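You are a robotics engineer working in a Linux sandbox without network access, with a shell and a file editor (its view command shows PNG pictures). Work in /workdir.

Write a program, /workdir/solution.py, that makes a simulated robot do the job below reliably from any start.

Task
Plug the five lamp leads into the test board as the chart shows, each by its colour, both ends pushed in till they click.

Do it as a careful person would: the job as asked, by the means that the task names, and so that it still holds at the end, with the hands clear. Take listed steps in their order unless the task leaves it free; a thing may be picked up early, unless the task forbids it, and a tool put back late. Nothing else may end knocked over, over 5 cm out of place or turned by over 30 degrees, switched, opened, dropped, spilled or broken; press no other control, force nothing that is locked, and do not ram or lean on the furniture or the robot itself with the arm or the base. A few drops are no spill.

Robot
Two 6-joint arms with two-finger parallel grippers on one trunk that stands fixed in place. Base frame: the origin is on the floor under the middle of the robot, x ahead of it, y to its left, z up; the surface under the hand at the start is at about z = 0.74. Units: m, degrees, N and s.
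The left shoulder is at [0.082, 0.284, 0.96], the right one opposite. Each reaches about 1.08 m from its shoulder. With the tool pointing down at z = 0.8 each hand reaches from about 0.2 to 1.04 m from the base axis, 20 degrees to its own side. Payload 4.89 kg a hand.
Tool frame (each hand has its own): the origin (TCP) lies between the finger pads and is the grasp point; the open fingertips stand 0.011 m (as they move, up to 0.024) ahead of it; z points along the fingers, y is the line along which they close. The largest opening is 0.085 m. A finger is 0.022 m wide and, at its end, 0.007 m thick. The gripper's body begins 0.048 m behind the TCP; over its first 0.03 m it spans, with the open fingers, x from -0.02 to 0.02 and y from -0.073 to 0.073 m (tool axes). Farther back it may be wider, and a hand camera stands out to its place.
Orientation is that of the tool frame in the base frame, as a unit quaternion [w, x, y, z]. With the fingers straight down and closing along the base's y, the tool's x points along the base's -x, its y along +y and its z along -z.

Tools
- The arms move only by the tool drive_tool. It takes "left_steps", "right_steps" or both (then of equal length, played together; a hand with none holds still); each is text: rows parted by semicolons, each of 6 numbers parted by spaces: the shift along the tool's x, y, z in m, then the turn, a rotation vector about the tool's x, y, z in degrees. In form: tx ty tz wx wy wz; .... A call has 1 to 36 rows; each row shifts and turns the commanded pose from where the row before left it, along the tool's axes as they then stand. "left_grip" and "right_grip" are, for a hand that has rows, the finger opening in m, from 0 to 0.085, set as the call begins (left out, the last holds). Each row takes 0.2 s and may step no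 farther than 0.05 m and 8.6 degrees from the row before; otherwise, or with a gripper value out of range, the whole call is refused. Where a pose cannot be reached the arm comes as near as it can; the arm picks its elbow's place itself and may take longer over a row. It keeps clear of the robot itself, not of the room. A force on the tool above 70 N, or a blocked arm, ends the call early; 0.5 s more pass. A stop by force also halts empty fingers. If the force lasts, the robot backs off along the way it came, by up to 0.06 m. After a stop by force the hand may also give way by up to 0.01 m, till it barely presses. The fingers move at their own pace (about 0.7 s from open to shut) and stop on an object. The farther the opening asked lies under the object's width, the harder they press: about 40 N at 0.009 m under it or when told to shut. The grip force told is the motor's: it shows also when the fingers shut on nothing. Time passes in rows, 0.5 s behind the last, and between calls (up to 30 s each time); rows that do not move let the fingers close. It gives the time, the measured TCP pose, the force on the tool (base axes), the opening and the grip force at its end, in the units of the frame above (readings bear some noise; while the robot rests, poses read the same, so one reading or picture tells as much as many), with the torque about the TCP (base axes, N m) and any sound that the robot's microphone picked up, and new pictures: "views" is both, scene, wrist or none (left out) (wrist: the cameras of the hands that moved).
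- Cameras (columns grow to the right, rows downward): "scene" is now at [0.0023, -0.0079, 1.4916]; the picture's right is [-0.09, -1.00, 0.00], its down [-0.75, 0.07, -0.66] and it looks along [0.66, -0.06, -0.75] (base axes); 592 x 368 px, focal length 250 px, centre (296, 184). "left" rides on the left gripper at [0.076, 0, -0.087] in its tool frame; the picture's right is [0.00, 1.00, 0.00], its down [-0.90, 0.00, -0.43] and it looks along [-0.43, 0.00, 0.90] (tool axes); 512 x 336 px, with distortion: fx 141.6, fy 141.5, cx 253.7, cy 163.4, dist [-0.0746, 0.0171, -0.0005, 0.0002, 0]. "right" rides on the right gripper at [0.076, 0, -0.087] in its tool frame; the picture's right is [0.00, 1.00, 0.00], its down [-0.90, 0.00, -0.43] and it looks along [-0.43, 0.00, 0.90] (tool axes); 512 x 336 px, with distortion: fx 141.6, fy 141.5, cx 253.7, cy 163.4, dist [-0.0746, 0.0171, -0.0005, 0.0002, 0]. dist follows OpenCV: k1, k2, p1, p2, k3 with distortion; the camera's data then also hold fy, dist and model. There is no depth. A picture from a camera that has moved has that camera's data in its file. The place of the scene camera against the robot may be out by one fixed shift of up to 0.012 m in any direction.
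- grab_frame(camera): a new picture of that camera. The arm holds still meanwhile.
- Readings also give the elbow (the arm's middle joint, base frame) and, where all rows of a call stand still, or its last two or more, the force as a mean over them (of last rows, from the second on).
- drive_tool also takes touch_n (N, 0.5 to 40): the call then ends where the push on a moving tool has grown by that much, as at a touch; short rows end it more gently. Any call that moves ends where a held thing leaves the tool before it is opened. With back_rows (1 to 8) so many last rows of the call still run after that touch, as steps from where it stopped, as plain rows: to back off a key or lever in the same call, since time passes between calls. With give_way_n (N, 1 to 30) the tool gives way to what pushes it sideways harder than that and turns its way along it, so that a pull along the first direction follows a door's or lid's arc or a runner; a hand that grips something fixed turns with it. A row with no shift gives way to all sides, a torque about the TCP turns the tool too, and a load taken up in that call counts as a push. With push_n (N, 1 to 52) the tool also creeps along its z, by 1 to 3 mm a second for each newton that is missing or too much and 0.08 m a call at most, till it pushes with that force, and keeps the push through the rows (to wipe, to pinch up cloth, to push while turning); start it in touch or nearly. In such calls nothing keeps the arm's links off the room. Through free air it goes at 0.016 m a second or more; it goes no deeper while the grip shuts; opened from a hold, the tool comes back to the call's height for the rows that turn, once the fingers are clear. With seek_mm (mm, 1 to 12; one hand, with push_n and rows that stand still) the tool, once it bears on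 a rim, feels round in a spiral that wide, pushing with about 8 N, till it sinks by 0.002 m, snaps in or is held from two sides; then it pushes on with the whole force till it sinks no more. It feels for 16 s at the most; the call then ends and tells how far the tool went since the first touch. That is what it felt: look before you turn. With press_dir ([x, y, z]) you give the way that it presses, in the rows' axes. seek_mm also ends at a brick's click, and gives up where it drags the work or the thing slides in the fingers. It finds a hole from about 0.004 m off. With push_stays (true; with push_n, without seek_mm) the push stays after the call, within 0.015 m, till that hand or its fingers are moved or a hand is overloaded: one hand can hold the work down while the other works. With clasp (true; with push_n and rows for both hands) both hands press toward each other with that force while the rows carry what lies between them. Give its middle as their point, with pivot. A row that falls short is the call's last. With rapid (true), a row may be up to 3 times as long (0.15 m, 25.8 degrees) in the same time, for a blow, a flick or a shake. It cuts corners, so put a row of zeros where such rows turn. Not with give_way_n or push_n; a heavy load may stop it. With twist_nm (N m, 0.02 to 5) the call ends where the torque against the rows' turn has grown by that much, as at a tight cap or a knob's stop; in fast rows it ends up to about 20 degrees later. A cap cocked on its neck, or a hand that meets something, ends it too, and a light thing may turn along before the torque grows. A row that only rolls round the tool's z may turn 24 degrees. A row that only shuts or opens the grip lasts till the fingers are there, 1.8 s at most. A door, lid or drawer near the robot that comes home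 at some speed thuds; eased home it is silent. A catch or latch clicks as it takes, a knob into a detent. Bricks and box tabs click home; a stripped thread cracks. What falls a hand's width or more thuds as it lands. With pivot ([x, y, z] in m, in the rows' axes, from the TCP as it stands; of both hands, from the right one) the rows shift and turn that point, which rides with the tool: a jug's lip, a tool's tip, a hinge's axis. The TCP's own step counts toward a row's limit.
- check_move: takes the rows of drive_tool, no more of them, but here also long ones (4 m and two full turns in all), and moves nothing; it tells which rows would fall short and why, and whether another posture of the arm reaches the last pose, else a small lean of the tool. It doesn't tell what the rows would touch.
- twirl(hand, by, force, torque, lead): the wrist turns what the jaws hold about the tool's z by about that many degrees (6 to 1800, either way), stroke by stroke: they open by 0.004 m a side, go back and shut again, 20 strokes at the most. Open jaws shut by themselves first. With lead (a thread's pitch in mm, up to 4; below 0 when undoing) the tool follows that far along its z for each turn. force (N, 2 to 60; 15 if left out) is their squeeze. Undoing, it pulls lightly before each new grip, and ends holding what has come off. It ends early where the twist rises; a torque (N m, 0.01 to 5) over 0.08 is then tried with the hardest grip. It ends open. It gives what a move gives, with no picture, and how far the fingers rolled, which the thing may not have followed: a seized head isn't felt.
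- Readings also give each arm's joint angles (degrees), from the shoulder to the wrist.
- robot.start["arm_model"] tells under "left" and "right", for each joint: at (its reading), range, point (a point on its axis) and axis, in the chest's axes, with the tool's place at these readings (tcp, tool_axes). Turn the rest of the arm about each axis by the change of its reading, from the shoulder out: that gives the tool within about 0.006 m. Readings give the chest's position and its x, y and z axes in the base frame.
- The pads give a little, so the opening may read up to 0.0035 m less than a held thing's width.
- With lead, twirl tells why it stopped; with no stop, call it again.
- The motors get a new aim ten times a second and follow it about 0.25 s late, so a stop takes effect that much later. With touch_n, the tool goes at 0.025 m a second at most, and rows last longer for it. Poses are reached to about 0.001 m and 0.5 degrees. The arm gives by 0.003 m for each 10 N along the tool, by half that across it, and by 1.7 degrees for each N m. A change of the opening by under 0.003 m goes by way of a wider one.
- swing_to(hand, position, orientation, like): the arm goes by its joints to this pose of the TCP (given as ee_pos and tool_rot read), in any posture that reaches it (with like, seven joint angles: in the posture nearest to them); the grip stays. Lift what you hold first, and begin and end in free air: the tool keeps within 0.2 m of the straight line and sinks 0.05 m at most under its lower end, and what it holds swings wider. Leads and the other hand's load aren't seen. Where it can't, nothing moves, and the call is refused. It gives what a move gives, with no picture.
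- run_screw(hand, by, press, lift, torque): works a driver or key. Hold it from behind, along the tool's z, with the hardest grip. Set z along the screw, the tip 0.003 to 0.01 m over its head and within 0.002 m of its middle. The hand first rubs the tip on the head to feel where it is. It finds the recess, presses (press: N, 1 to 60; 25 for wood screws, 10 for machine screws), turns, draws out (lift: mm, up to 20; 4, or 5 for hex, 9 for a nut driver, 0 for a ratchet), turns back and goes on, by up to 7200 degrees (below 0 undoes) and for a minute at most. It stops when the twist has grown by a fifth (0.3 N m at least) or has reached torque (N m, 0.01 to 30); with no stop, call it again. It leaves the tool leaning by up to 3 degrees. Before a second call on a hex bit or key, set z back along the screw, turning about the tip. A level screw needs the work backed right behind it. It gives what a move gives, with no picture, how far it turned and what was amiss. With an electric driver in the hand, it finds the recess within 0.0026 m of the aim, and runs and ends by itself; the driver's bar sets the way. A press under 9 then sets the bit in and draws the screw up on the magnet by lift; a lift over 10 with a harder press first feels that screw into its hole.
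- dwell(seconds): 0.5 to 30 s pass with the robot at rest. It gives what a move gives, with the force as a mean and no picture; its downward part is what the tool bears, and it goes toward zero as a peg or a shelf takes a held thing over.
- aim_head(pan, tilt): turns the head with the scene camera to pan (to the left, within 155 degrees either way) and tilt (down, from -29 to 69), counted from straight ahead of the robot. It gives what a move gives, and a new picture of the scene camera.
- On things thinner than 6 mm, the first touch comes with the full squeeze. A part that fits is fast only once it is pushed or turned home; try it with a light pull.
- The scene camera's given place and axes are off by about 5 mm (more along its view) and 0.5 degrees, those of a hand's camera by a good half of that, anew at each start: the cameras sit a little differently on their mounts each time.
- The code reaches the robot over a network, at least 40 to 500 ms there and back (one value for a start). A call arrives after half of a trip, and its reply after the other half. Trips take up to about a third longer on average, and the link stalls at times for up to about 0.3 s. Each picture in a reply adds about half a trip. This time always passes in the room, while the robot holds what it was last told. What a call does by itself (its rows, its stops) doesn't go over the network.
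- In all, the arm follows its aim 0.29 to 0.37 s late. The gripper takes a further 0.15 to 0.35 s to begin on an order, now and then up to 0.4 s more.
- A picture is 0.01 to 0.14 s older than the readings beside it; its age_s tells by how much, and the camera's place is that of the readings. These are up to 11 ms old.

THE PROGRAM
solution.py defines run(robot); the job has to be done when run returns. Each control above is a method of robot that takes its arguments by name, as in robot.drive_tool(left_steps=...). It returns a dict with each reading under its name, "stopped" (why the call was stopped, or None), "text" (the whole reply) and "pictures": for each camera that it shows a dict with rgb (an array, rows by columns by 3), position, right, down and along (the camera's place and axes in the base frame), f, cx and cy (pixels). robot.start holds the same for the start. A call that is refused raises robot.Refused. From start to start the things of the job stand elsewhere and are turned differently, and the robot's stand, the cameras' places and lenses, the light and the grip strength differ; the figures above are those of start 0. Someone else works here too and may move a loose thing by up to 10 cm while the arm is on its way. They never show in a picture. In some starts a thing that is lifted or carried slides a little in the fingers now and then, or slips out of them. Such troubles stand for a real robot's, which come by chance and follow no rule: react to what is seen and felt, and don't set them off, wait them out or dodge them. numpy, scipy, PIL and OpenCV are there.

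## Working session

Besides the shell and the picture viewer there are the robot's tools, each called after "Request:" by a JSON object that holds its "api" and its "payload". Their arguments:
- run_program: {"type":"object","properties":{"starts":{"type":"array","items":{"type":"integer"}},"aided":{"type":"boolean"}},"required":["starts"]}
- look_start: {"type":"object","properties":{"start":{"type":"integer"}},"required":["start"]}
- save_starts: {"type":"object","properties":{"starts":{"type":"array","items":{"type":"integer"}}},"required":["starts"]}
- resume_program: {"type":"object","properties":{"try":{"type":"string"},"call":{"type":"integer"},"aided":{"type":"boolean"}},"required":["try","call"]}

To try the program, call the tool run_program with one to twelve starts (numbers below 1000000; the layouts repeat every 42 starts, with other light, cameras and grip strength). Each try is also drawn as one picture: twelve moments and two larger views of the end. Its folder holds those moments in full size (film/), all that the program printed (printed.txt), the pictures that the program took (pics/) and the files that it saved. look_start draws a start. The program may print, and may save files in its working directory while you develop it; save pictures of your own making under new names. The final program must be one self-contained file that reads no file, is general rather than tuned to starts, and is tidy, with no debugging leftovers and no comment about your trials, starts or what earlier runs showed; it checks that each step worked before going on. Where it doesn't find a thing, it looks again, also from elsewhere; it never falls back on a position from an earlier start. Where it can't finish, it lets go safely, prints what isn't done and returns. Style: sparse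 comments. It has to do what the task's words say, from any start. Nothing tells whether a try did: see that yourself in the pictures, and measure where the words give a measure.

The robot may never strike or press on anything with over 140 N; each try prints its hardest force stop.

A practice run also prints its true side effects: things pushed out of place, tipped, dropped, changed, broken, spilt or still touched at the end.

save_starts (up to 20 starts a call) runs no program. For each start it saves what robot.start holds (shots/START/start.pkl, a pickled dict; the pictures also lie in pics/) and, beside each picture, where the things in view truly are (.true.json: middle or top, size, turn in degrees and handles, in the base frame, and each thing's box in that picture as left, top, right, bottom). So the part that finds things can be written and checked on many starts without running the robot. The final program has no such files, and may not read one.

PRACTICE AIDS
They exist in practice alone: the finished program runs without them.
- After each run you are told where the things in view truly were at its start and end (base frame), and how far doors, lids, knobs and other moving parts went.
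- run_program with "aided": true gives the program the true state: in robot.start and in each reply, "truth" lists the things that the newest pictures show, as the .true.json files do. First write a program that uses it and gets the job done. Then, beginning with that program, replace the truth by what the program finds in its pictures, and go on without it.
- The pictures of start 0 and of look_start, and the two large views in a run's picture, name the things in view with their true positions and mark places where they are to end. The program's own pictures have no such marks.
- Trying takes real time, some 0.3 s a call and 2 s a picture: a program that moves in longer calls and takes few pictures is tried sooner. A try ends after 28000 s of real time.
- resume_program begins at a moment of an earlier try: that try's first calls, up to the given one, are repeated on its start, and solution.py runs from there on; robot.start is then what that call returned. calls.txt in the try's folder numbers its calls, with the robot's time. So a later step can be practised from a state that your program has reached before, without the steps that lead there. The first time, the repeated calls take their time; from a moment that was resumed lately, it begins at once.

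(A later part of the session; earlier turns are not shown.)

```bash
cd /workdir/dev; cat parts/p3_plugs.py
```

```text
# ---------------------------------------------------------------- plugs
# A plug's frame: origin in the middle of its body, z toward its nose, y across its wider side.

PLUG_HALF = {"holder": np.array([0.0095, 0.0095, 0.012]), "flat": np.array([0.0075, 0.011, 0.012])}
NOSE = {"holder": 0.012, "flat": 0.010}
BOOT = 0.021
HUE = {"red": 2.0, "yellow": 47.0, "green": 158.0, "blue": 220.0}
PAINT, WHITE, METAL, RUBBER, WIRE = range(5)
CUE_WEIGHTS = np.array([0.3, 0.15, 0.1, 0.2, 0.6, 0.3])
CUE_NEEDED = {"holder": np.array([0.7, 0, 0, 0.4, 0, 0]), "flat": np.array([0.4, 0, 0, 0.5, 0, 0])}
CUE_CHANCE = np.array([0.1, 0.1, 0.1, 0.5, 0.0, 0.9])


class Shape:
    """Sample points on the faces and edges of a plug."""

    def __init__(self, kind):
        self.half, self.faces, self.edges = PLUG_HALF[kind] * [0.95, 0.95, 0.99], [], []
        ring = lambda radius, n: radius * heading(np.arange(n) * 360 / n)
        oblong = lambda x, y: np.array([[x, y, 0], [-x, y, 0], [-x, -y, 0], [x, -y, 0]])
        if kind == "holder":
            self.add(ring(0.0101, 10), -0.012, 0.012, PAINT, 4, ends=(True, True))
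            self.add(ring(0.0068, 8), 0.012, 0.023, METAL, 2, rims=(False, True), strength=0.6)
        else:
            body = oblong(*PLUG_HALF[kind][:2])
            self.add(body, -0.012, -0.0095, WHITE, 1, ends=(True, False))
            self.add(body, -0.0095, -0.0055, PAINT, 1, rims=(False, False))
            self.add(body, -0.0055, 0.012, WHITE, 3, ends=(False, True))
            self.add(oblong(0.003, 0.0073), 0.012, 0.022, METAL, 2, rims=(False, True), strength=0.7)
        self.add(ring(0.003, 6), -BOOT, -0.012, RUBBER, 2, taper=1.5, rims=(False, False))
        self.add(ring(0.0012, 4), -0.034, -BOOT - 0.002, WIRE, 3, rims=(False, False), strength=0.0)
        self.faces = [np.array(column) for column in zip(*self.faces)]
        self.edges = [np.array(column) for column in zip(*self.edges)]

    def add(self, outline, z0, z1, stuff, count, taper=1.0, ends=(False, False), rims=(True, True), strength=1.0):
        at = lambda q, t: q * (1 + (taper - 1) * t) + UP * (z0 + t * (z1 - z0))
        following = np.roll(outline, -1, 0)
        normals = unit(np.cross(following - outline, UP))
        for k, (a, b, normal) in enumerate(zip(outline, following, normals)):
            width = norm(b - a)
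            across = (np.arange(int(width / 0.007) + 1) + 0.5) / (int(width / 0.007) + 1)
            for t in (np.arange(count) + 0.5) / count:
                self.faces += [(at(a + s * (b - a), t), normal, width * (z1 - z0) / count / len(across), stuff) for s in across]
                if strength:
                    self.edges.append((at(a, t), UP, normal, normals[k - 1], len(outline) == 4, strength * (z1 - z0) / count, stuff))
            for t, s in itertools.product((0, 1), across):
                q, cap = a + s * (b - a), UP * (2 * t - 1)
                if rims[t]:
                    real = ends[t] or stuff == METAL
                    crease = stuff == WHITE or stuff == METAL and len(outline) == 4 or stuff == PAINT and t == 1
                    self.edges.append((at(q, t), unit(b - a), normal, cap if real else normal, crease, strength * width / len(across), stuff))
                if ends[t]:
                    self.faces.append((at(0.8 * q, t), cap, 0.25 * width * norm(q) / len(across), stuff))

    def hidden(self, points, eye):
        """For each place of the eye, which of the points lie behind the plug's body."""
        out, ends = np.zeros((len(eye), len(points)), bool), np.abs(points[:, 2]) > 0.0121
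        first, last = 0.0, 1.0
        for half, q, e in zip(self.half, points[ends].T, eye.T):
            way = 1 / (e[:, None] - q + 1e-9)
            a, b = (-half - q) * way, (half - q) * way
            first, last = np.maximum(first, np.minimum(a, b)), np.minimum(last, np.maximum(a, b))
        out[:, ends] = first < last
        return out


SHAPES = {kind: Shape(kind) for kind in PLUG_HALF}


class Clues:
    """What each pixel of a view suggests: a lead's colour, black, white, an edge."""

    def __init__(self, view):
        self.view, rgb = view, view.rgb + 1
        grey = rgb.mean(2)
        plain = (np.ptp(rgb, axis=2) < 0.2 * grey) & (grey > np.percentile(grey[view.free > 0], 40))
        rgb = rgb / np.median(rgb[plain] / grey[plain, None], 0).astype(np.float32)
        hue, saturation, value = cv2.split(cv2.cvtColor(rgb, cv2.COLOR_RGB2HSV))
        ground = np.where(view.free > 0, grey, np.median(grey[plain]))[::4, ::4]
        ground = cv2.resize(cv2.blur(ndi.percentile_filter(ground, 60, 15), (5, 5)), grey.shape[::-1]) + 5
        strong = np.clip((saturation - 0.12) / 0.35, 0, 1) * np.clip((value * saturation - 6) / 12, 0, 1)
        self.paint = {colour: strong * np.exp(-(wrap(hue - h) / (13 if colour == "yellow" else 20)) ** 2) for colour, h in HUE.items()}
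        self.dark = self.paint["black"] = np.clip((0.75 - value / ground) / 0.3, 0, 1) * (1 - strong)
        self.white = np.clip((grey / ground - 0.9) / 0.3, -1, 1) * (1 - strong) - strong
        self.layers = {colour: np.dstack([paint, self.white, self.dark, view.free]).astype(np.float32) for colour, paint in self.paint.items()}
        soft = cv2.GaussianBlur(np.sqrt(rgb), (0, 0), 0.6)
        gx, gy = (cv2.Scharr(soft, cv2.CV_32F, *d, scale=1 / 32) for d in ((1, 0), (0, 1)))
        xx, yy, xy = (gx * gx).mean(2), (gy * gy).mean(2), (gx * gy).mean(2)
        power = xx + yy + 1e-6
        scale = np.sqrt(power * (cv2.dilate(power, np.ones((3, 3))) + 0.0004 * ground))
        self.edge = np.dstack([(xx - yy) / scale, 2 * xy / scale, view.free]).astype(np.float32)

    def cues(self, key, p, R):
        """For each pose, how well the picture agrees with each feature of the plug, and how much of that is in view."""
        shape, view, layers = SHAPES[key[1]], self.view, self.layers[key[0]]
        eye = ((view.pose.p - p)[:, None] @ R)[:, 0]
        turned = R.transpose(0, 2, 1)
        pixels = lambda points: view.project(points @ turned + p[:, None]).astype(np.float32)
        read = lambda image, uv: cv2.remap(image, uv, None, cv2.INTER_LINEAR, borderValue=0).transpose(2, 0, 1)
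        found = []

        def note(values, weights, full):
            total = weights.sum(1)
            found.append(((values * weights).sum(1) / (total + 1e-12), np.minimum(total / (full + 1e-12), 1)))

        points, normals, areas, stuff = shape.faces
        paint, white, dark, free = read(layers, pixels(points))
        shown = np.clip(unit(eye) @ normals.T - 0.15, 0, 1) * areas * ~shape.hidden(points, eye)
        w = shown * (free > 0.9)
        note(paint, w * (stuff == PAINT), 0.6 * (shown * (stuff == PAINT)).sum(1))
        note(dark, w * (stuff == RUBBER), 1.5e-5)
        note(paint, w * (stuff == WIRE), 8e-6)
        if key[1] == "flat":
            note((1 + white) / 2, w * (stuff == WHITE), 0.6 * (shown * (stuff == WHITE)).sum(1))
        else:
            note(1 - np.maximum(paint, white), w * (stuff == METAL), 4e-5)

        points, tangents, one, other, crease, lengths, stuff = shape.edges
        uv = pixels(points)
        along = pixels(points + 0.001 * tangents) - uv
        tx, ty = unit(along).transpose(2, 0, 1)
        a, b, free = read(self.edge, uv)
        one, other = (eye @ n.T > (n * points).sum(1) for n in (one, other))
        shown = norm(along) * lengths * ~shape.hidden(points, eye) * ((one ^ other) | (one & other & crease))
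        w = shown * (free > 0.9)
        note(a * (ty * ty - tx * tx) - b * 2 * tx * ty, w, 0.6 * shown.sum(1))
        outward = np.stack([-ty, tx], -1)
        outward *= np.sign(((uv - pixels(points * UP * 0.9)) * outward).sum(-1))[..., None]
        around = read(layers, uv + 2.5 * outward.astype(np.float32))
        note(1 - around[0], w * (one ^ other) * (stuff != METAL), 0.3 * shown.sum(1))
        return np.array(found).transpose(1, 2, 0)

    def score(self, key, p, R):
        values, seen = self.cues(key, p, R)
        lacking = np.maximum(CUE_NEEDED[key[1]] - values, 0)
        return (seen * (CUE_WEIGHTS * (values - CUE_CHANCE) / 1.225 - 0.5 * lacking)).sum(1)


def plug_poses(x):
    """Rows of place, azimuth, dip and roll as places and axes."""
    return x[:, :3], Rotation.from_euler("ZYZ", np.c_[x[:, 3], x[:, 4] + 90, x[:, 5] + 180], degrees=True).as_matrix()


def plug_row(pose):
    way, dip, roll = Rotation.from_matrix(pose.R).as_euler("ZYZ", degrees=True)
    return np.r_[pose.p, way, dip - 90, roll - 180]


def plug_corners(kind):
    nose = (0.005, 0.005) if kind == "holder" else (0.003, 0.007)
    body = 0.0095 * heading(np.arange(0, 360, 45))[:, :2] if kind == "holder" else grid((-0.0075, 0.0075), (-0.011, 0.011))
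    return np.r_[[(*q, z) for q in body for z in (-0.012, 0.012)], grid((-nose[0], nose[0]), (-nose[1], nose[1]), [0.012 + NOSE[kind]])]


def plug_seeds(clues, key, room, centre, reach, lifts=(0.0,)):
    """Rows for plug_poses at the spots within reach of the centre that have the lead's colour or the plug's white."""
    view, rows = clues.view, []
    blur = 0.004 * view.f[0] / max(norm(centre - view.pose.p), 0.12)
    cues = [(clues.paint[key[0]], 0.0075 * (key[1] == "flat"))] + [(clues.white, 0.0)] * (key[1] == "flat")
    for (cue, ahead), lift in itertools.product(cues, lifts):
        strength = cv2.GaussianBlur(cue * view.free, (0, 0), blur) - cv2.GaussianBlur(cue * view.free, (0, 0), 4 * blur)
        v, u = np.nonzero((strength > 0.06) & (view.free > 0))
        if not len(u):
            continue
        pixels = np.c_[u, v][np.argsort(-strength[v, u])]
        spots, high = (view.hits(pixels, z + lift + 0.013) for z in (room.table, room.table + BOARD_HEIGHT))
        on_board = (np.abs(room.board.local(high)[:, :2]) < BOARD_HALF).all(1)
        spots[on_board] = high[on_board]
        printed = (key[0] == "black" or cue is clues.white) * on_board * (board_print(*room.board.local(high).T[:2]) > 0)
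        spots = spots[(norm(level(spots - centre)) < reach) & ~printed & (room.distance(spots[None] + 0.02 * UP, plugs=False)[0] > -0.01)]
        spots = spots[np.sort(np.unique(np.round(spots[:, :2] / 0.007), axis=0, return_index=True)[1])[:120]]
        for way, (dip, roll) in itertools.product(range(0, 360, 24), ((0, 0), (30, 0) if key[1] == "holder" else (0, 90))):
            p = spots + ahead * heading(way) - UP * (0.0055 if dip == roll == 0 else 0.0)
            rows.append(np.c_[p, np.tile([way, dip, roll], (len(p), 1))])
    return np.concatenate([np.zeros((0, 6))] + rows)


def fit_plug(clues, key, room, seeds, spread=1.0, rounds=14):
    """The plug's pose that suits all the views best, and the score of each view."""
    if not len(seeds):
        return None, np.zeros(len(clues))
    corners = plug_corners(key[1])

    def score(x):
        p, R = plug_poses(x)
        seen = np.mean([c.score(key, p, R) for c in clues], 0)
        points = corners @ R.transpose(0, 2, 1) + p[:, None]
        air = np.minimum(points[..., 2] - room.table, box_distance(room.board.local(points) + UP * BOARD_HEIGHT, (*BOARD_HALF, BOARD_HEIGHT))).min(1)
        askew = np.tanh(np.abs(x[:, 4]) / 8) + np.tanh(np.abs((x[:, 5] + 45) % 90 - 45) / 8) * (key[1] == "flat")
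        return seen - 30 * np.maximum(-air - 0.0005, 0) - 0.06 * np.tanh(np.maximum(air - 0.0005, 0) / 0.006) - 0.025 * askew - 3 * np.maximum(air, 0) * (len(clues) == 1)

    x, _ = climb(score, seeds, spread * np.array([0.004, 0.004, 0.003, 12, 10, 12 * (key[1] == "flat")]), rounds)
    p, R = plug_poses(x[None])
    return Pose(p[0], R[0]), np.array([c.score(key, p, R)[0] for c in clues])


def stray_cables(clues, key, pose, room):
    """Points of other leads' cables that lie on the table round a plug."""
    steps = np.arange(-0.04, 0.0401, 0.002)
    points = plane(Pose([*pose.p[:2], room.table + 0.003], np.eye(3)), steps, steps)
    found = np.zeros(points.shape[:2], bool)
    for colour in set(COLOURS) - {key[0]}:
        found |= np.min([c.view.sample(c.paint[colour] * c.view.free, points) for c in clues], 0) > (0.8 if colour == "black" else 0.5)
    own = box_distance(pose.local(points) * [0.3, 1, 1], (*PLUG_HALF[key[1]][:2], 0.024)) < 0.001
    return points[found & ~own]
```

```bash
cd /workdir/dev; cat parts/p4_arm.py
```

```text
# ---------------------------------------------------------------- the room and the arms

class Setback(Exception):
    """A step that did not work out; looking again and choosing anew may mend it."""


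class Room:
    """What the arms have to keep clear of."""

    def __init__(self):
        self.board = self.chart = self.ground = None
        self.table = TABLE_Z
        self.plugs = {}
        self.seated = set()
        self.wires = {}

    def boxes(self, skip=(), plugs=True):
        """Pose, half size and margin of each obstacle."""
        out = [(Pose([0.04, 0, 0.4], np.eye(3)), (0.14, 0.55, 0.40), 0.02), (Pose([-0.02, 0, 1.2], np.eye(3)), (0.09, 0.09, 0.4), 0.02)]
        if self.board is not None:
            out.append((self.board.moved(-UP * BOARD_HEIGHT / 2), (*BOARD_HALF, BOARD_HEIGHT / 2), 0.001))
            out.append((self.board.moved(-UP * BOARD_HEIGHT), (0.012, BOARD_HALF[1] + 0.022, 0.006), 0.001))
            out.append((self.board @ Pose([0.58, 0, 0], np.eye(3)), (0.3, 1.0, 0.12), 0.0))
            out.append((self.board @ Pose([0.73, 0, 0], np.eye(3)), (0.3, 1.0, 1.0), 0.0))
        if self.chart is not None:
            out.append((self.chart @ Pose([CHART_SIZE[0] / 2, 0, -0.05], np.eye(3)), (*CHART_SIZE / 2, 0.05), 0.008))
        return out + [(pose.moved(-0.003 * pose.R[:, 2]), PLUG_HALF[key[1]] + [0, 0, 0.003], 0.001)
                      for key, pose in self.plugs.items() if plugs and key not in skip]

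    def distance(self, points, skip=(), reach=0.1, plugs=True):
        """How far each of several clusters of points is from the obstacles, point by point; true up to reach."""
        out = points[..., 2] - self.table
        middle = points.mean(1)
        size = norm(points - middle[:, None]).max(1, initial=0)
        for pose, half, margin in self.boxes(skip, plugs):
            near = box_distance(pose.local(middle), half) < size + reach
            out[near] = np.minimum(out[near], box_distance(pose.local(points[near]), half) - margin)
        return out

    def wire_points(self, skip=()):
        return np.concatenate([np.zeros((0, 3))] + [w for colour, w in self.wires.items() if colour not in skip])


def hand_points(gap):
    """Points on the hand's outside, each with the margin that it needs."""
    points, margins = [], []
    for k, (low, high) in enumerate(hand_boxes(gap)):
        finger = 4 <= k < 8
        counts = np.ceil((high - low) / (0.011 if finger else 0.019)).astype(int) + 1
        index = grid(*map(np.arange, counts))
        index = index[((index == 0) | (index == counts - 1)).any(1)]
        points.append(low + index / (counts - 1) * (high - low))
        margins.append(np.full(len(index), 0.0 if finger else 0.003))
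    return np.concatenate(points), np.concatenate(margins)


def stack(poses):
    return np.array([pose.p for pose in poses]), np.array([pose.R for pose in poses])


def subdivide(start, poses, step, spin):
    out = []
    for pose in poses:
        distance, angle = start.gap(pose)
        n = max(1, int(np.ceil(distance / step)), int(np.ceil(angle / spin)))
        out += [start.toward(pose, (i + 1) / n) for i in range(n)]
        start = pose
    return out


LOOK_TURNS = np.array([turn(UP, yaw) @ turn(heading(way), tilt) @ DOWN for yaw in range(-150, 151, 30)
                       for way, tilt in [(0, 0)] + [(w, t) for t in (15, 30, 45) for w in range(0, 360, 45)]])
SIGHT = turn(Y, 10 - CAMERA_TILT) @ UP


class Arm:
    def __init__(self, robot, name, room, readings):
        self.robot, self.name, self.room, self.readings = robot, name, room, readings
        self.kinematics = Kinematics(robot.start["arm_model"][name], np.array(robot.start["chest position"]), SIDE[name])
        self.aim = self.pose
        self.mount = self.pose.inv() @ camera_pose(robot.start["pictures"][name])
        self.home = Pose([0.42, 0.66 * SIDE[name], TABLE_Z + 0.36], DOWN)
        self.other = None

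    def read(self, what):
        return self.readings[f"{self.name}_{what}"]

    @property
    def pose(self):
        w, x, y, z = self.read("tool_rot")
        return Pose(self.read("ee_pos"), Rotation.from_quat([x, y, z, w]).as_matrix())

    @property
    def gap(self):
        return self.read("finger_gap")

    @property
    def joints(self):
        return np.array(self.read("joint angles"))[[0, 1, 3, 4, 5, 6]]

    def check(self, p, R, gap, skip=()):
        """For many poses: the joint angles, their distance from the limits, and the clearance from the room."""
        joints, room, centres, radii = self.kinematics.solve(p, R)
        clear = np.full(len(p), -1.0)
        ok = np.flatnonzero(room > 0)
        clear[ok] = (self.room.distance(centres[ok], skip) - radii - 0.008).min(1)
        _, _, others, sizes = self.kinematics_of_other()
        apart = norm(centres[ok][:, :, None] - others) - radii[:, None] - sizes - 0.04
        clear[ok] = np.minimum(clear[ok], apart.min((1, 2)))
        ok = np.flatnonzero(clear > -0.02)
        points, margins = hand_points(gap)
        points = points @ R[ok].transpose(0, 2, 1) + p[ok][:, None]
        clear[ok] = np.minimum(clear[ok], (self.room.distance(points, skip, 0.03) - margins).min(1))
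        return joints, room, clear

    def kinematics_of_other(self):
        pose = self.other.pose
        joints, room, centres, radii = self.other.kinematics.solve(pose.p, pose.R)
        return joints, room, np.r_[centres, [pose @ [0, 0, -0.06]]], np.r_[radii, 0.1]

    def wire_distance(self, p, R, gap, wires):
        """For many poses, how far each of the wire points is from the hand."""
        local = (wires - p[:, None]) @ R
        out = np.minimum(box_distance(local - [0, 0, -0.2], (0.03, 0.03, 0.1)) - 0.01, 1.0)
        near = norm(local - [0, 0, -0.05]) < 0.16
        for low, high in hand_boxes(gap):
            out[near] = np.minimum(out[near], box_distance(local[near] - (low + high) / 2, (high - low) / 2))
        return out

    def passable(self, start, poses, gap, margin=0.0, skip=(), wires=None):
        """Whether the straight ways through the poses can be followed; the margin is eased at both ends."""
        p, R = stack([start] + subdivide(start, poses, 0.015, 8))
        joints, room, clear = self.check(p, R, gap, skip)
        if room[1:].min() < min(2, room[0] - 0.5) or np.abs(np.diff(joints, axis=0)).max() > 35:
            return False
        gone, left = norm(p - p[0]), norm(p - p[-1])
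        needed = lambda d, wanted: np.minimum(wanted, np.minimum(d[0] - 0.0005 + 0.15 * gone, max(d[-1], 0) - 0.0005 + 0.15 * left))
        if (clear < needed(clear, margin)).any():
            return False
        if wires is not None and len(wires):
            apart = self.wire_distance(p, R, gap, wires).min(1)
            return not (apart < needed(apart, 0.02) - 0.004).any()
        return True

    def climbs(self, pose, z):
        """Ways from a pose up to the height z: straight, drawing back, or righting the hand."""
        if pose.p[2] > z - 0.01:
            return [[]]
        lift = lambda p, R: Pose([*p[:2], max(z, p[2])], R)
        along, tilt = pose.R[:, 2], np.degrees(np.arccos(np.clip(-pose.R[2, 2], -1, 1)))
        upright = turn(np.cross(along, -UP), tilt) @ pose.R
        back = pose.moved(-0.06 * along)
        return [[lift(pose.p, pose.R)], [back, lift(back.p, pose.R)], [lift(pose.p, upright)], [back, lift(back.p, upright)],
                [lift(pose.p - 0.1 * unit(level(pose.p - self.kinematics.base)), upright)]]

    def route(self, goal, gap, start=None, skip=(), floor=0.0):
        """Poses that lead to the goal through free air, crossing no lower than floor, or None."""
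        start = start or self.aim
        heights = [floor] + [z for z in self.room.table + np.array([0.12, 0.2, 0.3, 0.38]) if z > floor + 0.02]
        for wires in (self.room.wire_points(), None):
            free = lambda a, poses: not poses or self.passable(a, poses, gap, 0.015, skip, wires)
            for z in heights if wires is not None else heights[::-1]:
                ups, downs = ([[pose] + way for way in self.climbs(pose, z) if free(pose, way)][:2] for pose in (start, goal))
                for up, down in itertools.product(ups, downs):
                    for across in ([down[-1]], self.kinematics.sweep(up[-1], down[-1])):
                        if free(up[-1], across):
                            return up[1:] + across + down[-2::-1]
        return None

    def drive(self, poses, grip=None, step=0.04, spin=8.0, rest=1, **options):
        """Goes straight through the poses and returns the last reply."""
        path = subdivide(self.aim, poses, step, spin)
        path += [path[-1] if path else self.aim] * rest
        if grip is not None:
            options[self.name + "_grip"] = grip
        while path:
            part, path = path[:36], path[36:]
            rows = [a.inv() @ b for a, b in zip([self.aim] + part, part)]
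            options[self.name + "_steps"] = "; ".join(" ".join(f"{v:.6f}" for v in (*row.p, *np.degrees(log_rot(row.R)))) for row in rows)
            reply = self.robot.drive_tool(**options)
            self.readings.update(reply)
            self.aim = part[-1]
            distance, angle = self.aim.gap(self.pose)
            if reply["stopped"] or distance > 0.012 or angle > 4:
                self.aim = self.pose
                return dict(reply, stopped=reply["stopped"] or "fell short")
        return reply

    def call(self, rows, **options):
        """A call in which the tool finds its own way."""
        reply = self.robot.drive_tool(**{self.name + "_steps": rows}, **options)
        self.readings.update(reply)
        self.aim = self.pose
        return reply

    def go(self, poses, **options):
        stopped = self.drive(poses, **options)["stopped"]
        if stopped:
            raise Setback(f"the {self.name} arm was stopped: {stopped}")

    def approach(self, goal, offset, **options):
        """Goes to the goal by way of a nearby stop, where the arm's miss is measured and then allowed for."""
        self.go([goal.moved(offset)], step=0.015, rest=2, **options)
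        miss = self.aim.p - self.pose.p
        self.go([goal.moved(miss * (norm(miss) > 0.0012))], step=0.006, rest=2, **options)

    def travel(self, goal, grip=None, **options):
        way = self.route(goal, max(self.gap, grip or 0), **options)
        if way is None:
            raise Setback(f"no free way for the {self.name} arm")
        self.go(way, grip=grip, rest=2)

    def look(self):
        return View(self.robot.grab_frame(camera=self.name)["pictures"][self.name], self.pose @ self.mount, self.pose, self.gap)

    def viewpoints(self, target, distance):
        """Reachable poses with the target in the clear part of the picture: places, turns, lines of sight, joints."""
        sight = LOOK_TURNS @ SIGHT
        p = target - distance * sight - LOOK_TURNS @ CAMERA_AT
        joints, room, clear = self.check(p, LOOK_TURNS, 0.085)
        ok = (room > 6) & (clear > 0.015)
        ok &= self.room.distance(target - np.linspace(0.015, distance, 16)[:, None] * sight[:, None], plugs=False).min(1) > 0.002
        wires = self.room.wire_points()
        if len(wires):
            ok[ok] = self.wire_distance(p[ok], LOOK_TURNS[ok], 0.085, wires).min(1) > 0.02
        return p[ok], LOOK_TURNS[ok], sight[ok], joints[ok]

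    def look_at(self, target, distance, wanted, apart=()):
        """A picture of the target along about the wanted line, and from another side than the views in apart; or None."""
        for more in (0.0, 0.04, 0.09):
            p, R, sight, joints = self.viewpoints(target, distance + more)
            angle = lambda line: np.degrees(np.arccos(np.clip(sight @ unit(line), -1, 1)))
            cost = angle(wanted) + 0.12 * np.abs(joints - self.joints).max(1) + 0.05 * np.abs(joints[:, 5])
            for view in apart:
                cost += 4 * np.maximum(38 - angle(target - view.pose.p), 0)
            for i in np.argsort(cost)[:4]:
                way = self.route(Pose(p[i], R[i]), 0.085) if cost[i] < 75 + 500 * more else None
                if way:
                    self.go(way, grip=0.085, rest=2)
                    return self.look()
        return None

    @property
    def parked(self):
        return self.aim.gap(self.home)[0] < 0.01

    def park(self, grip=None):
        if not self.parked:
            self.travel(self.home, grip)
```

```bash
cd /workdir/dev; cat parts/p5_plan.py
```

```text
# ---------------------------------------------------------------- choosing grasps and ways

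CABLE = 0.25
TRAIL = 0.215
SLANTS = (30, 35, 40, 45, 50, 55)
STEEP_SLANTS = (45, 60, 75, 90, 105)


def partner(key):
    return key[0], "flat" if key[1] == "holder" else "holder"


def cable_curve(a, b, floor):
    """Points along the cable between two plugs, were it to lie undisturbed."""
    t = np.linspace(0, 1, 26)[:, None]
    ends = [pose @ [0, 0, -BOOT] for pose in (a, b)]
    for pull in np.arange(0.02, 0.2, 0.005):
        c, d = (end - pull * pose.R[:, 2] for end, pose in zip(ends, (a, b)))
        points = (1 - t) ** 3 * ends[0] + 3 * t * (1 - t) * ((1 - t) * c + t * d) + t ** 3 * ends[1]
        if norm(np.diff(points, axis=0)).sum() > CABLE:
            break
    points[:, 2] = np.maximum(points[:, 2], floor + 0.002)
    return points


def lying(p, way, floor, dip=0.0):
    """A plug just over the table at p, with its nose toward the given azimuth and dipped."""
    z = floor + 0.0125 + 0.016 * np.sin(np.radians(dip))
    return Pose([*p[:2], z], turn(UP, way) @ turn(Y, dip) @ frame(X, UP))


class Grasp:
    """A hold on a plug's sides, with the hand slanted back over the cable; poses are the tool's in the plug's frame."""

    def __init__(self, kind, roll, slant, camera, slop, high, play):
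        across = roll // 90 % 2 if kind == "flat" else 0
        self.roll, self.slant, self.camera = roll, slant, camera
        self.width = 2 * PLUG_HALF[kind][1 - across]
        self.opening = self.width + 2 * play
        s, c = np.sin(np.radians(slant)), np.cos(np.radians(slant))
        tip = np.array([FINGER_HALF * abs(c) - PLUG_HALF[kind][across] + 0.0012 + high, 0, 0.0095 - FINGER_HALF * s])
        z = np.array([-s, 0, c])
        tool = Pose(tip - finger_reach(self.width) * z, frame(z, camera * np.array([c, 0, s])))
        self.held = Pose(np.zeros(3), turn(UP, roll)) @ tool
        self.taken = Pose(np.zeros(3), turn(UP, slop)) @ self.held
        self.cost = 0.3 * abs(slop) + 2000 * high + 1000 * (0.008 - play) + 4 * across + 3 * (camera < 0)

    def upright(self, p, z, way):
        """The hand pointing down over p, with the plug's nose toward the given azimuth."""
        return Pose([*p[:2], z], frame(-UP, self.camera * heading(way)))


def grasps(kind, slants):
    rolls, slops = ((0, 90, 180, 270), (0, -12, 12, -25, 25)) if kind == "flat" else ((0, 15, -15, *range(30, 331, 30)), (0,))
    fits = ((0.0, 0.008), (0.003, 0.008), (0.0, 0.004), (0.003, 0.004))
    return [Grasp(kind, *choice, *fit) for choice in itertools.product(rolls, slants, (1, -1), slops) for fit in fits]


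GRASPS = {(kind, slants): grasps(kind, slants) for kind in PLUG_HALF for slants in (SLANTS, STEEP_SLANTS)}


def brushing(arm, p, R, gap, wires):
    """For each pose, about how many centimetres of cable the hand would push aside."""
    if not len(wires):
        return np.zeros(len(p))
    return np.clip((0.015 - arm.wire_distance(p, R, gap, wires)) / 0.02, 0, 1.5).sum(1)


def picks(arm, key, slants, strays):
    """The grasps by which the arm can take the plug where it is: (cost, grasp, joint angles)."""
    room, out = arm.room, []
    plug, own = room.plugs[key], room.wires.get(key[0], np.zeros((0, 3)))
    wires = np.r_[room.wire_points([key[0]]), own[norm(own - plug.p) > 0.05]]
    wires = wires[wires[:, 2] > room.table + 0.012]
    usable = [g for g in GRASPS[key[1], slants] if plug.R[2] @ g.taken.R[:, 2] < -0.45]
    for opening in {g.opening for g in usable}:
        group = [g for g in usable if g.opening == opening]
        p, R = stack([plug @ g.taken for g in group])
        joints, space, clear = arm.check(p, R, opening, [key])
        ok = np.flatnonzero((space > 3) & (clear > -0.0003))
        if not len(ok):
            continue
        p, R = p[ok], R[ok]
        _, space_above, clear_above = arm.check(p + 0.045 * UP, R, opening, [key])
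        jaws = box_distance((strays - p[:, None]) @ R - [0, 0, 0.005], (FINGER_HALF, opening / 2 + 0.008, 0.019))
        cost = 1.5 * brushing(arm, p, R, opening, wires) + 3 * np.sqrt((jaws < 0.0015).sum(1)) + 30 / space[ok] + 15 * np.abs(R[:, 2, 1])
        out += [(c + group[i].cost, group[i], joints[i]) for c, i, free in zip(cost, ok, (space_above > 3) & (clear_above > 0)) if free]
    return sorted(out, key=lambda pick: pick[0])


def carry_way(arm, key, grasp, start, end, trail):
    """Stretches that take the held plug from start to over end, or None.

    With the other end plugged in, they keep within the cable's length of it. Otherwise they lift the whole lead,
    set the other end down toward the azimuth trail and draw the cable out from there.
    """
    room, other = arm.room, arm.room.plugs[partner(key)].p
    wires, low = room.wire_points([key[0]]), room.table
    way = azimuth(start.p - other)

    def crest(a, b):
        line = np.linspace(a, b, 30)
        near = norm(level(wires[:, None] - line)).min(1) < 0.05
        over_board = box_distance(room.board.local(line)[:, :2], BOARD_HALF).min() < 0.04
        return wires[near, 2].max(initial=low + over_board * BOARD_HEIGHT)

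    if partner(key) in room.seated:
        swing = wrap(azimuth(end.p - other) - way)
        z = np.clip(crest(other, end.p) + 0.085, low + 0.17, low + 0.24)
        stops = [grasp.upright(other + r * heading(way + s * swing), z, way + s * swing) for s, r in ((0, 0.12), (0.5, 0.09), (1, 0.105))]
    else:
        dip = np.cos(np.radians(grasp.slant))
        aside, drop = 0.05 + 0.03 * dip, 0.295 - 0.04 * dip
        standing = (end @ grasp.held.inv()).R[2, 2] < -0.95
        landing = end.p + ((TRAIL + 0.035 if standing else 0.31) - aside) * heading(trail)
        z = crest(other, landing + aside * heading(trail)) + drop + 0.02
        stops = [grasp.upright(other + 0.12 * heading(way), low + drop, way), grasp.upright(other + aside * heading(way), z, way),
                 grasp.upright(landing, z, trail + 180), grasp.upright(landing, low + drop - 0.04, trail + 180),
                 grasp.upright(end.p + 0.03 * heading(trail), max(end.p[2], crest(end.p, landing) - 0.03) + 0.06, trail + 180)]
    stops = [start.moved(0.045 * UP), *stops, end.moved(0.04 * UP)]
    if arm.kinematics.solve(*stack(stops))[1].min() < 2:
        return None
    legs = [arm.kinematics.sweep(a, b, straight=True) for a, b in zip(stops, stops[1:])]
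    return legs if arm.passable(stops[0], sum(legs, []), grasp.width, 0.008, [key, partner(key)]) else None


def trails(room, key, socket):
    """Ways for the loose end to trail from a socket onto open table: (cost, azimuth)."""
    ways = np.arange(-180.0, 180.0, 10.0)
    spread = socket + TRAIL * heading(ways[:, None] + [-20, -10, 0, 10, 20])
    local = room.board.local(spread)[..., :2]
    cramped = np.clip(1 - box_distance(local, BOARD_HALF) / 0.06, 0, 2) + np.clip((local[..., 0] - 0.04) / 0.05, 0, 3)
    cost = (25 * room.ground.clutter(spread) + 15 * cramped) @ np.array([0.1, 0.25, 0.3, 0.25, 0.1])
    wires = room.wire_points([key[0]])
    wires = wires[wires[:, 2] > room.board.p[2]]
    if len(wires):
        lines = socket + np.linspace(0.02, 0.2, 10)[:, None] * heading(ways)[:, None]
        cost += 20 * np.clip(1 - norm(level(lines[:, :, None] - wires)).min((1, 2)) / 0.035, 0, 1)
    return list(zip(cost, ways))


def seatings(arm, key, grasp, socket):
    """The ways in which the arm can seat the plug held so: (cost, the plug's pose, joint angles)."""
    room = arm.room
    seats = [Pose(socket, room.board.R @ turn(UP, yaw) @ DOWN) for yaw in range(0, 360, 15 if key[1] == "holder" else 180)]
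    p, R = stack([seat @ grasp.held for seat in seats])
    joints, space, clear = arm.check(p, R, grasp.width + 0.012, [key])
    _, space_back, clear_back = arm.check(p - 0.05 * R[..., 2], R, grasp.width + 0.012, [key])
    space = np.minimum(space, space_back)
    cost = 2 * brushing(arm, p, R, grasp.width, room.wire_points([key[0]])) + 30 / np.maximum(space, 1) + 0.4 * abs(grasp.slant - 35)
    if partner(key) in room.seated:
        other, lean = room.plugs[partner(key)].p, azimuth(-R[..., 2])
        span = azimuth(socket - other)
        twist = wrap(lean - span) - wrap(span - azimuth(room.plugs[key].p - other))
        cost += 0.03 * np.abs(twist) + 0.4 * np.maximum(np.abs(wrap(lean - span)) - 105, 0)
    return [(cost[i], seats[i], joints[i]) for i in np.flatnonzero((space > 3) & (clear > 0) & (clear_back > 0))]


def resting_places(room, key):
    """Places on open table from which the plug will be easy to take: (cost, p, the nose's azimuth)."""
    plug = room.plugs[key]
    if partner(key) in room.seated:
        other = room.plugs[partner(key)].p
        return [(cost + 0.03 * abs(wrap(way - azimuth(plug.p - other))), other + TRAIL * heading(way), way) for cost, way in trails(room, key, other)]
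    out = []
    for u, v, yaw in grid((-0.14, -0.1, -0.06), np.arange(-0.48, 0.49, 0.04), (-20, 0, 20)):
        line = room.board @ ([u, v, 0] + np.linspace(0, 0.3, 7)[:, None] * heading(yaw))
        beside = box_distance(room.board.local(line)[:, :2], BOARD_HALF).min()
        if beside > 0.07:
            way = azimuth(line[-1] - line[0])
            p, way = (line[0], way + 180) if key[1] == "flat" else (line[-1], way)
            out.append((25 * room.ground.clutter(line) @ [0.35, 0.15, 0.1, 0.1, 0.1, 0.1, 0.1] + 8 * norm(level(p - plug.p)) + 0.1 / beside, p, way))
    return out


class Plan:
    def __init__(self, arm, key, grasp, end, trail, legs, seat=None):
        self.arm, self.key, self.grasp, self.end, self.trail, self.legs, self.seat = arm, key, grasp, end, trail, legs, seat


def first_workable(key, options, start=None):
    """The cheapest of the options (cost, arm, grasp, end, trail, seat) for which there is a way."""
    for _, arm, grasp, end, trail, seat in sorted(options, key=lambda option: option[0])[:60]:
        legs = carry_way(arm, key, grasp, start or arm.room.plugs[key] @ grasp.taken, end, trail)
        if legs:
            return Plan(arm, key, grasp, end, trail, legs, seat)
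    return None


def plan_seating(arms, key, socket, strays, toll):
    room, options = arms[0].room, []
    ways = [(0.0, None)] if partner(key) in room.seated else sorted(trails(room, key, socket))[:4]
    for arm in arms:
        known = {}
        for cost, grasp, joints in picks(arm, key, SLANTS, strays):
            like = grasp.roll, grasp.slant, grasp.camera
            if like not in known and len(known) < 24:
                known[like] = seatings(arm, key, grasp, socket)
                options += [(cost + more + extra + toll(arm, grasp) + 0.02 * np.abs(joints - after).max(), arm, grasp, seat @ grasp.held, way, seat)
                            for more, seat, after in sorted(known[like], key=lambda s: s[0])[:4] for extra, way in ways]
    return first_workable(key, options)


def layings(arm, key, grasp, cost):
    """Options for laying the plug held so down on open table."""
    room, options = arm.room, []
    held = Pose(np.zeros(3), turn(UP, -grasp.roll)) @ grasp.held
    places = [(more + 0.05 * dip, lying(p, way, room.table, dip) @ held, way + 180)
              for more, p, way in sorted(resting_places(room, key), key=lambda place: place[0])[:8] for dip in (0, 25, 50) if dip <= max(90 - grasp.slant, 0)]
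    _, space, clear = arm.check(*stack([end for _, end, _ in places]), grasp.opening, [key, partner(key)])
    return [(cost + more, arm, grasp, end, trail, None) for (more, end, trail), s, c in zip(places, space, clear) if s > 3 and c > 0]


def plan_moving(arms, key, strays, toll):
    options = []
    for arm in arms:
        ranked = sorted(((cost + 0.1 * abs(grasp.slant - 75) + toll(arm, grasp), grasp) for cost, grasp, _ in picks(arm, key, STEEP_SLANTS, strays)),
                        key=lambda pick: pick[0])
        for cost, grasp in list({(g.slant, g.camera): (c, g) for c, g in ranked[::-1]}.values()):
            options += sorted(layings(arm, key, grasp, cost), key=lambda option: option[0])[:5]
    return first_workable(key, options)
```

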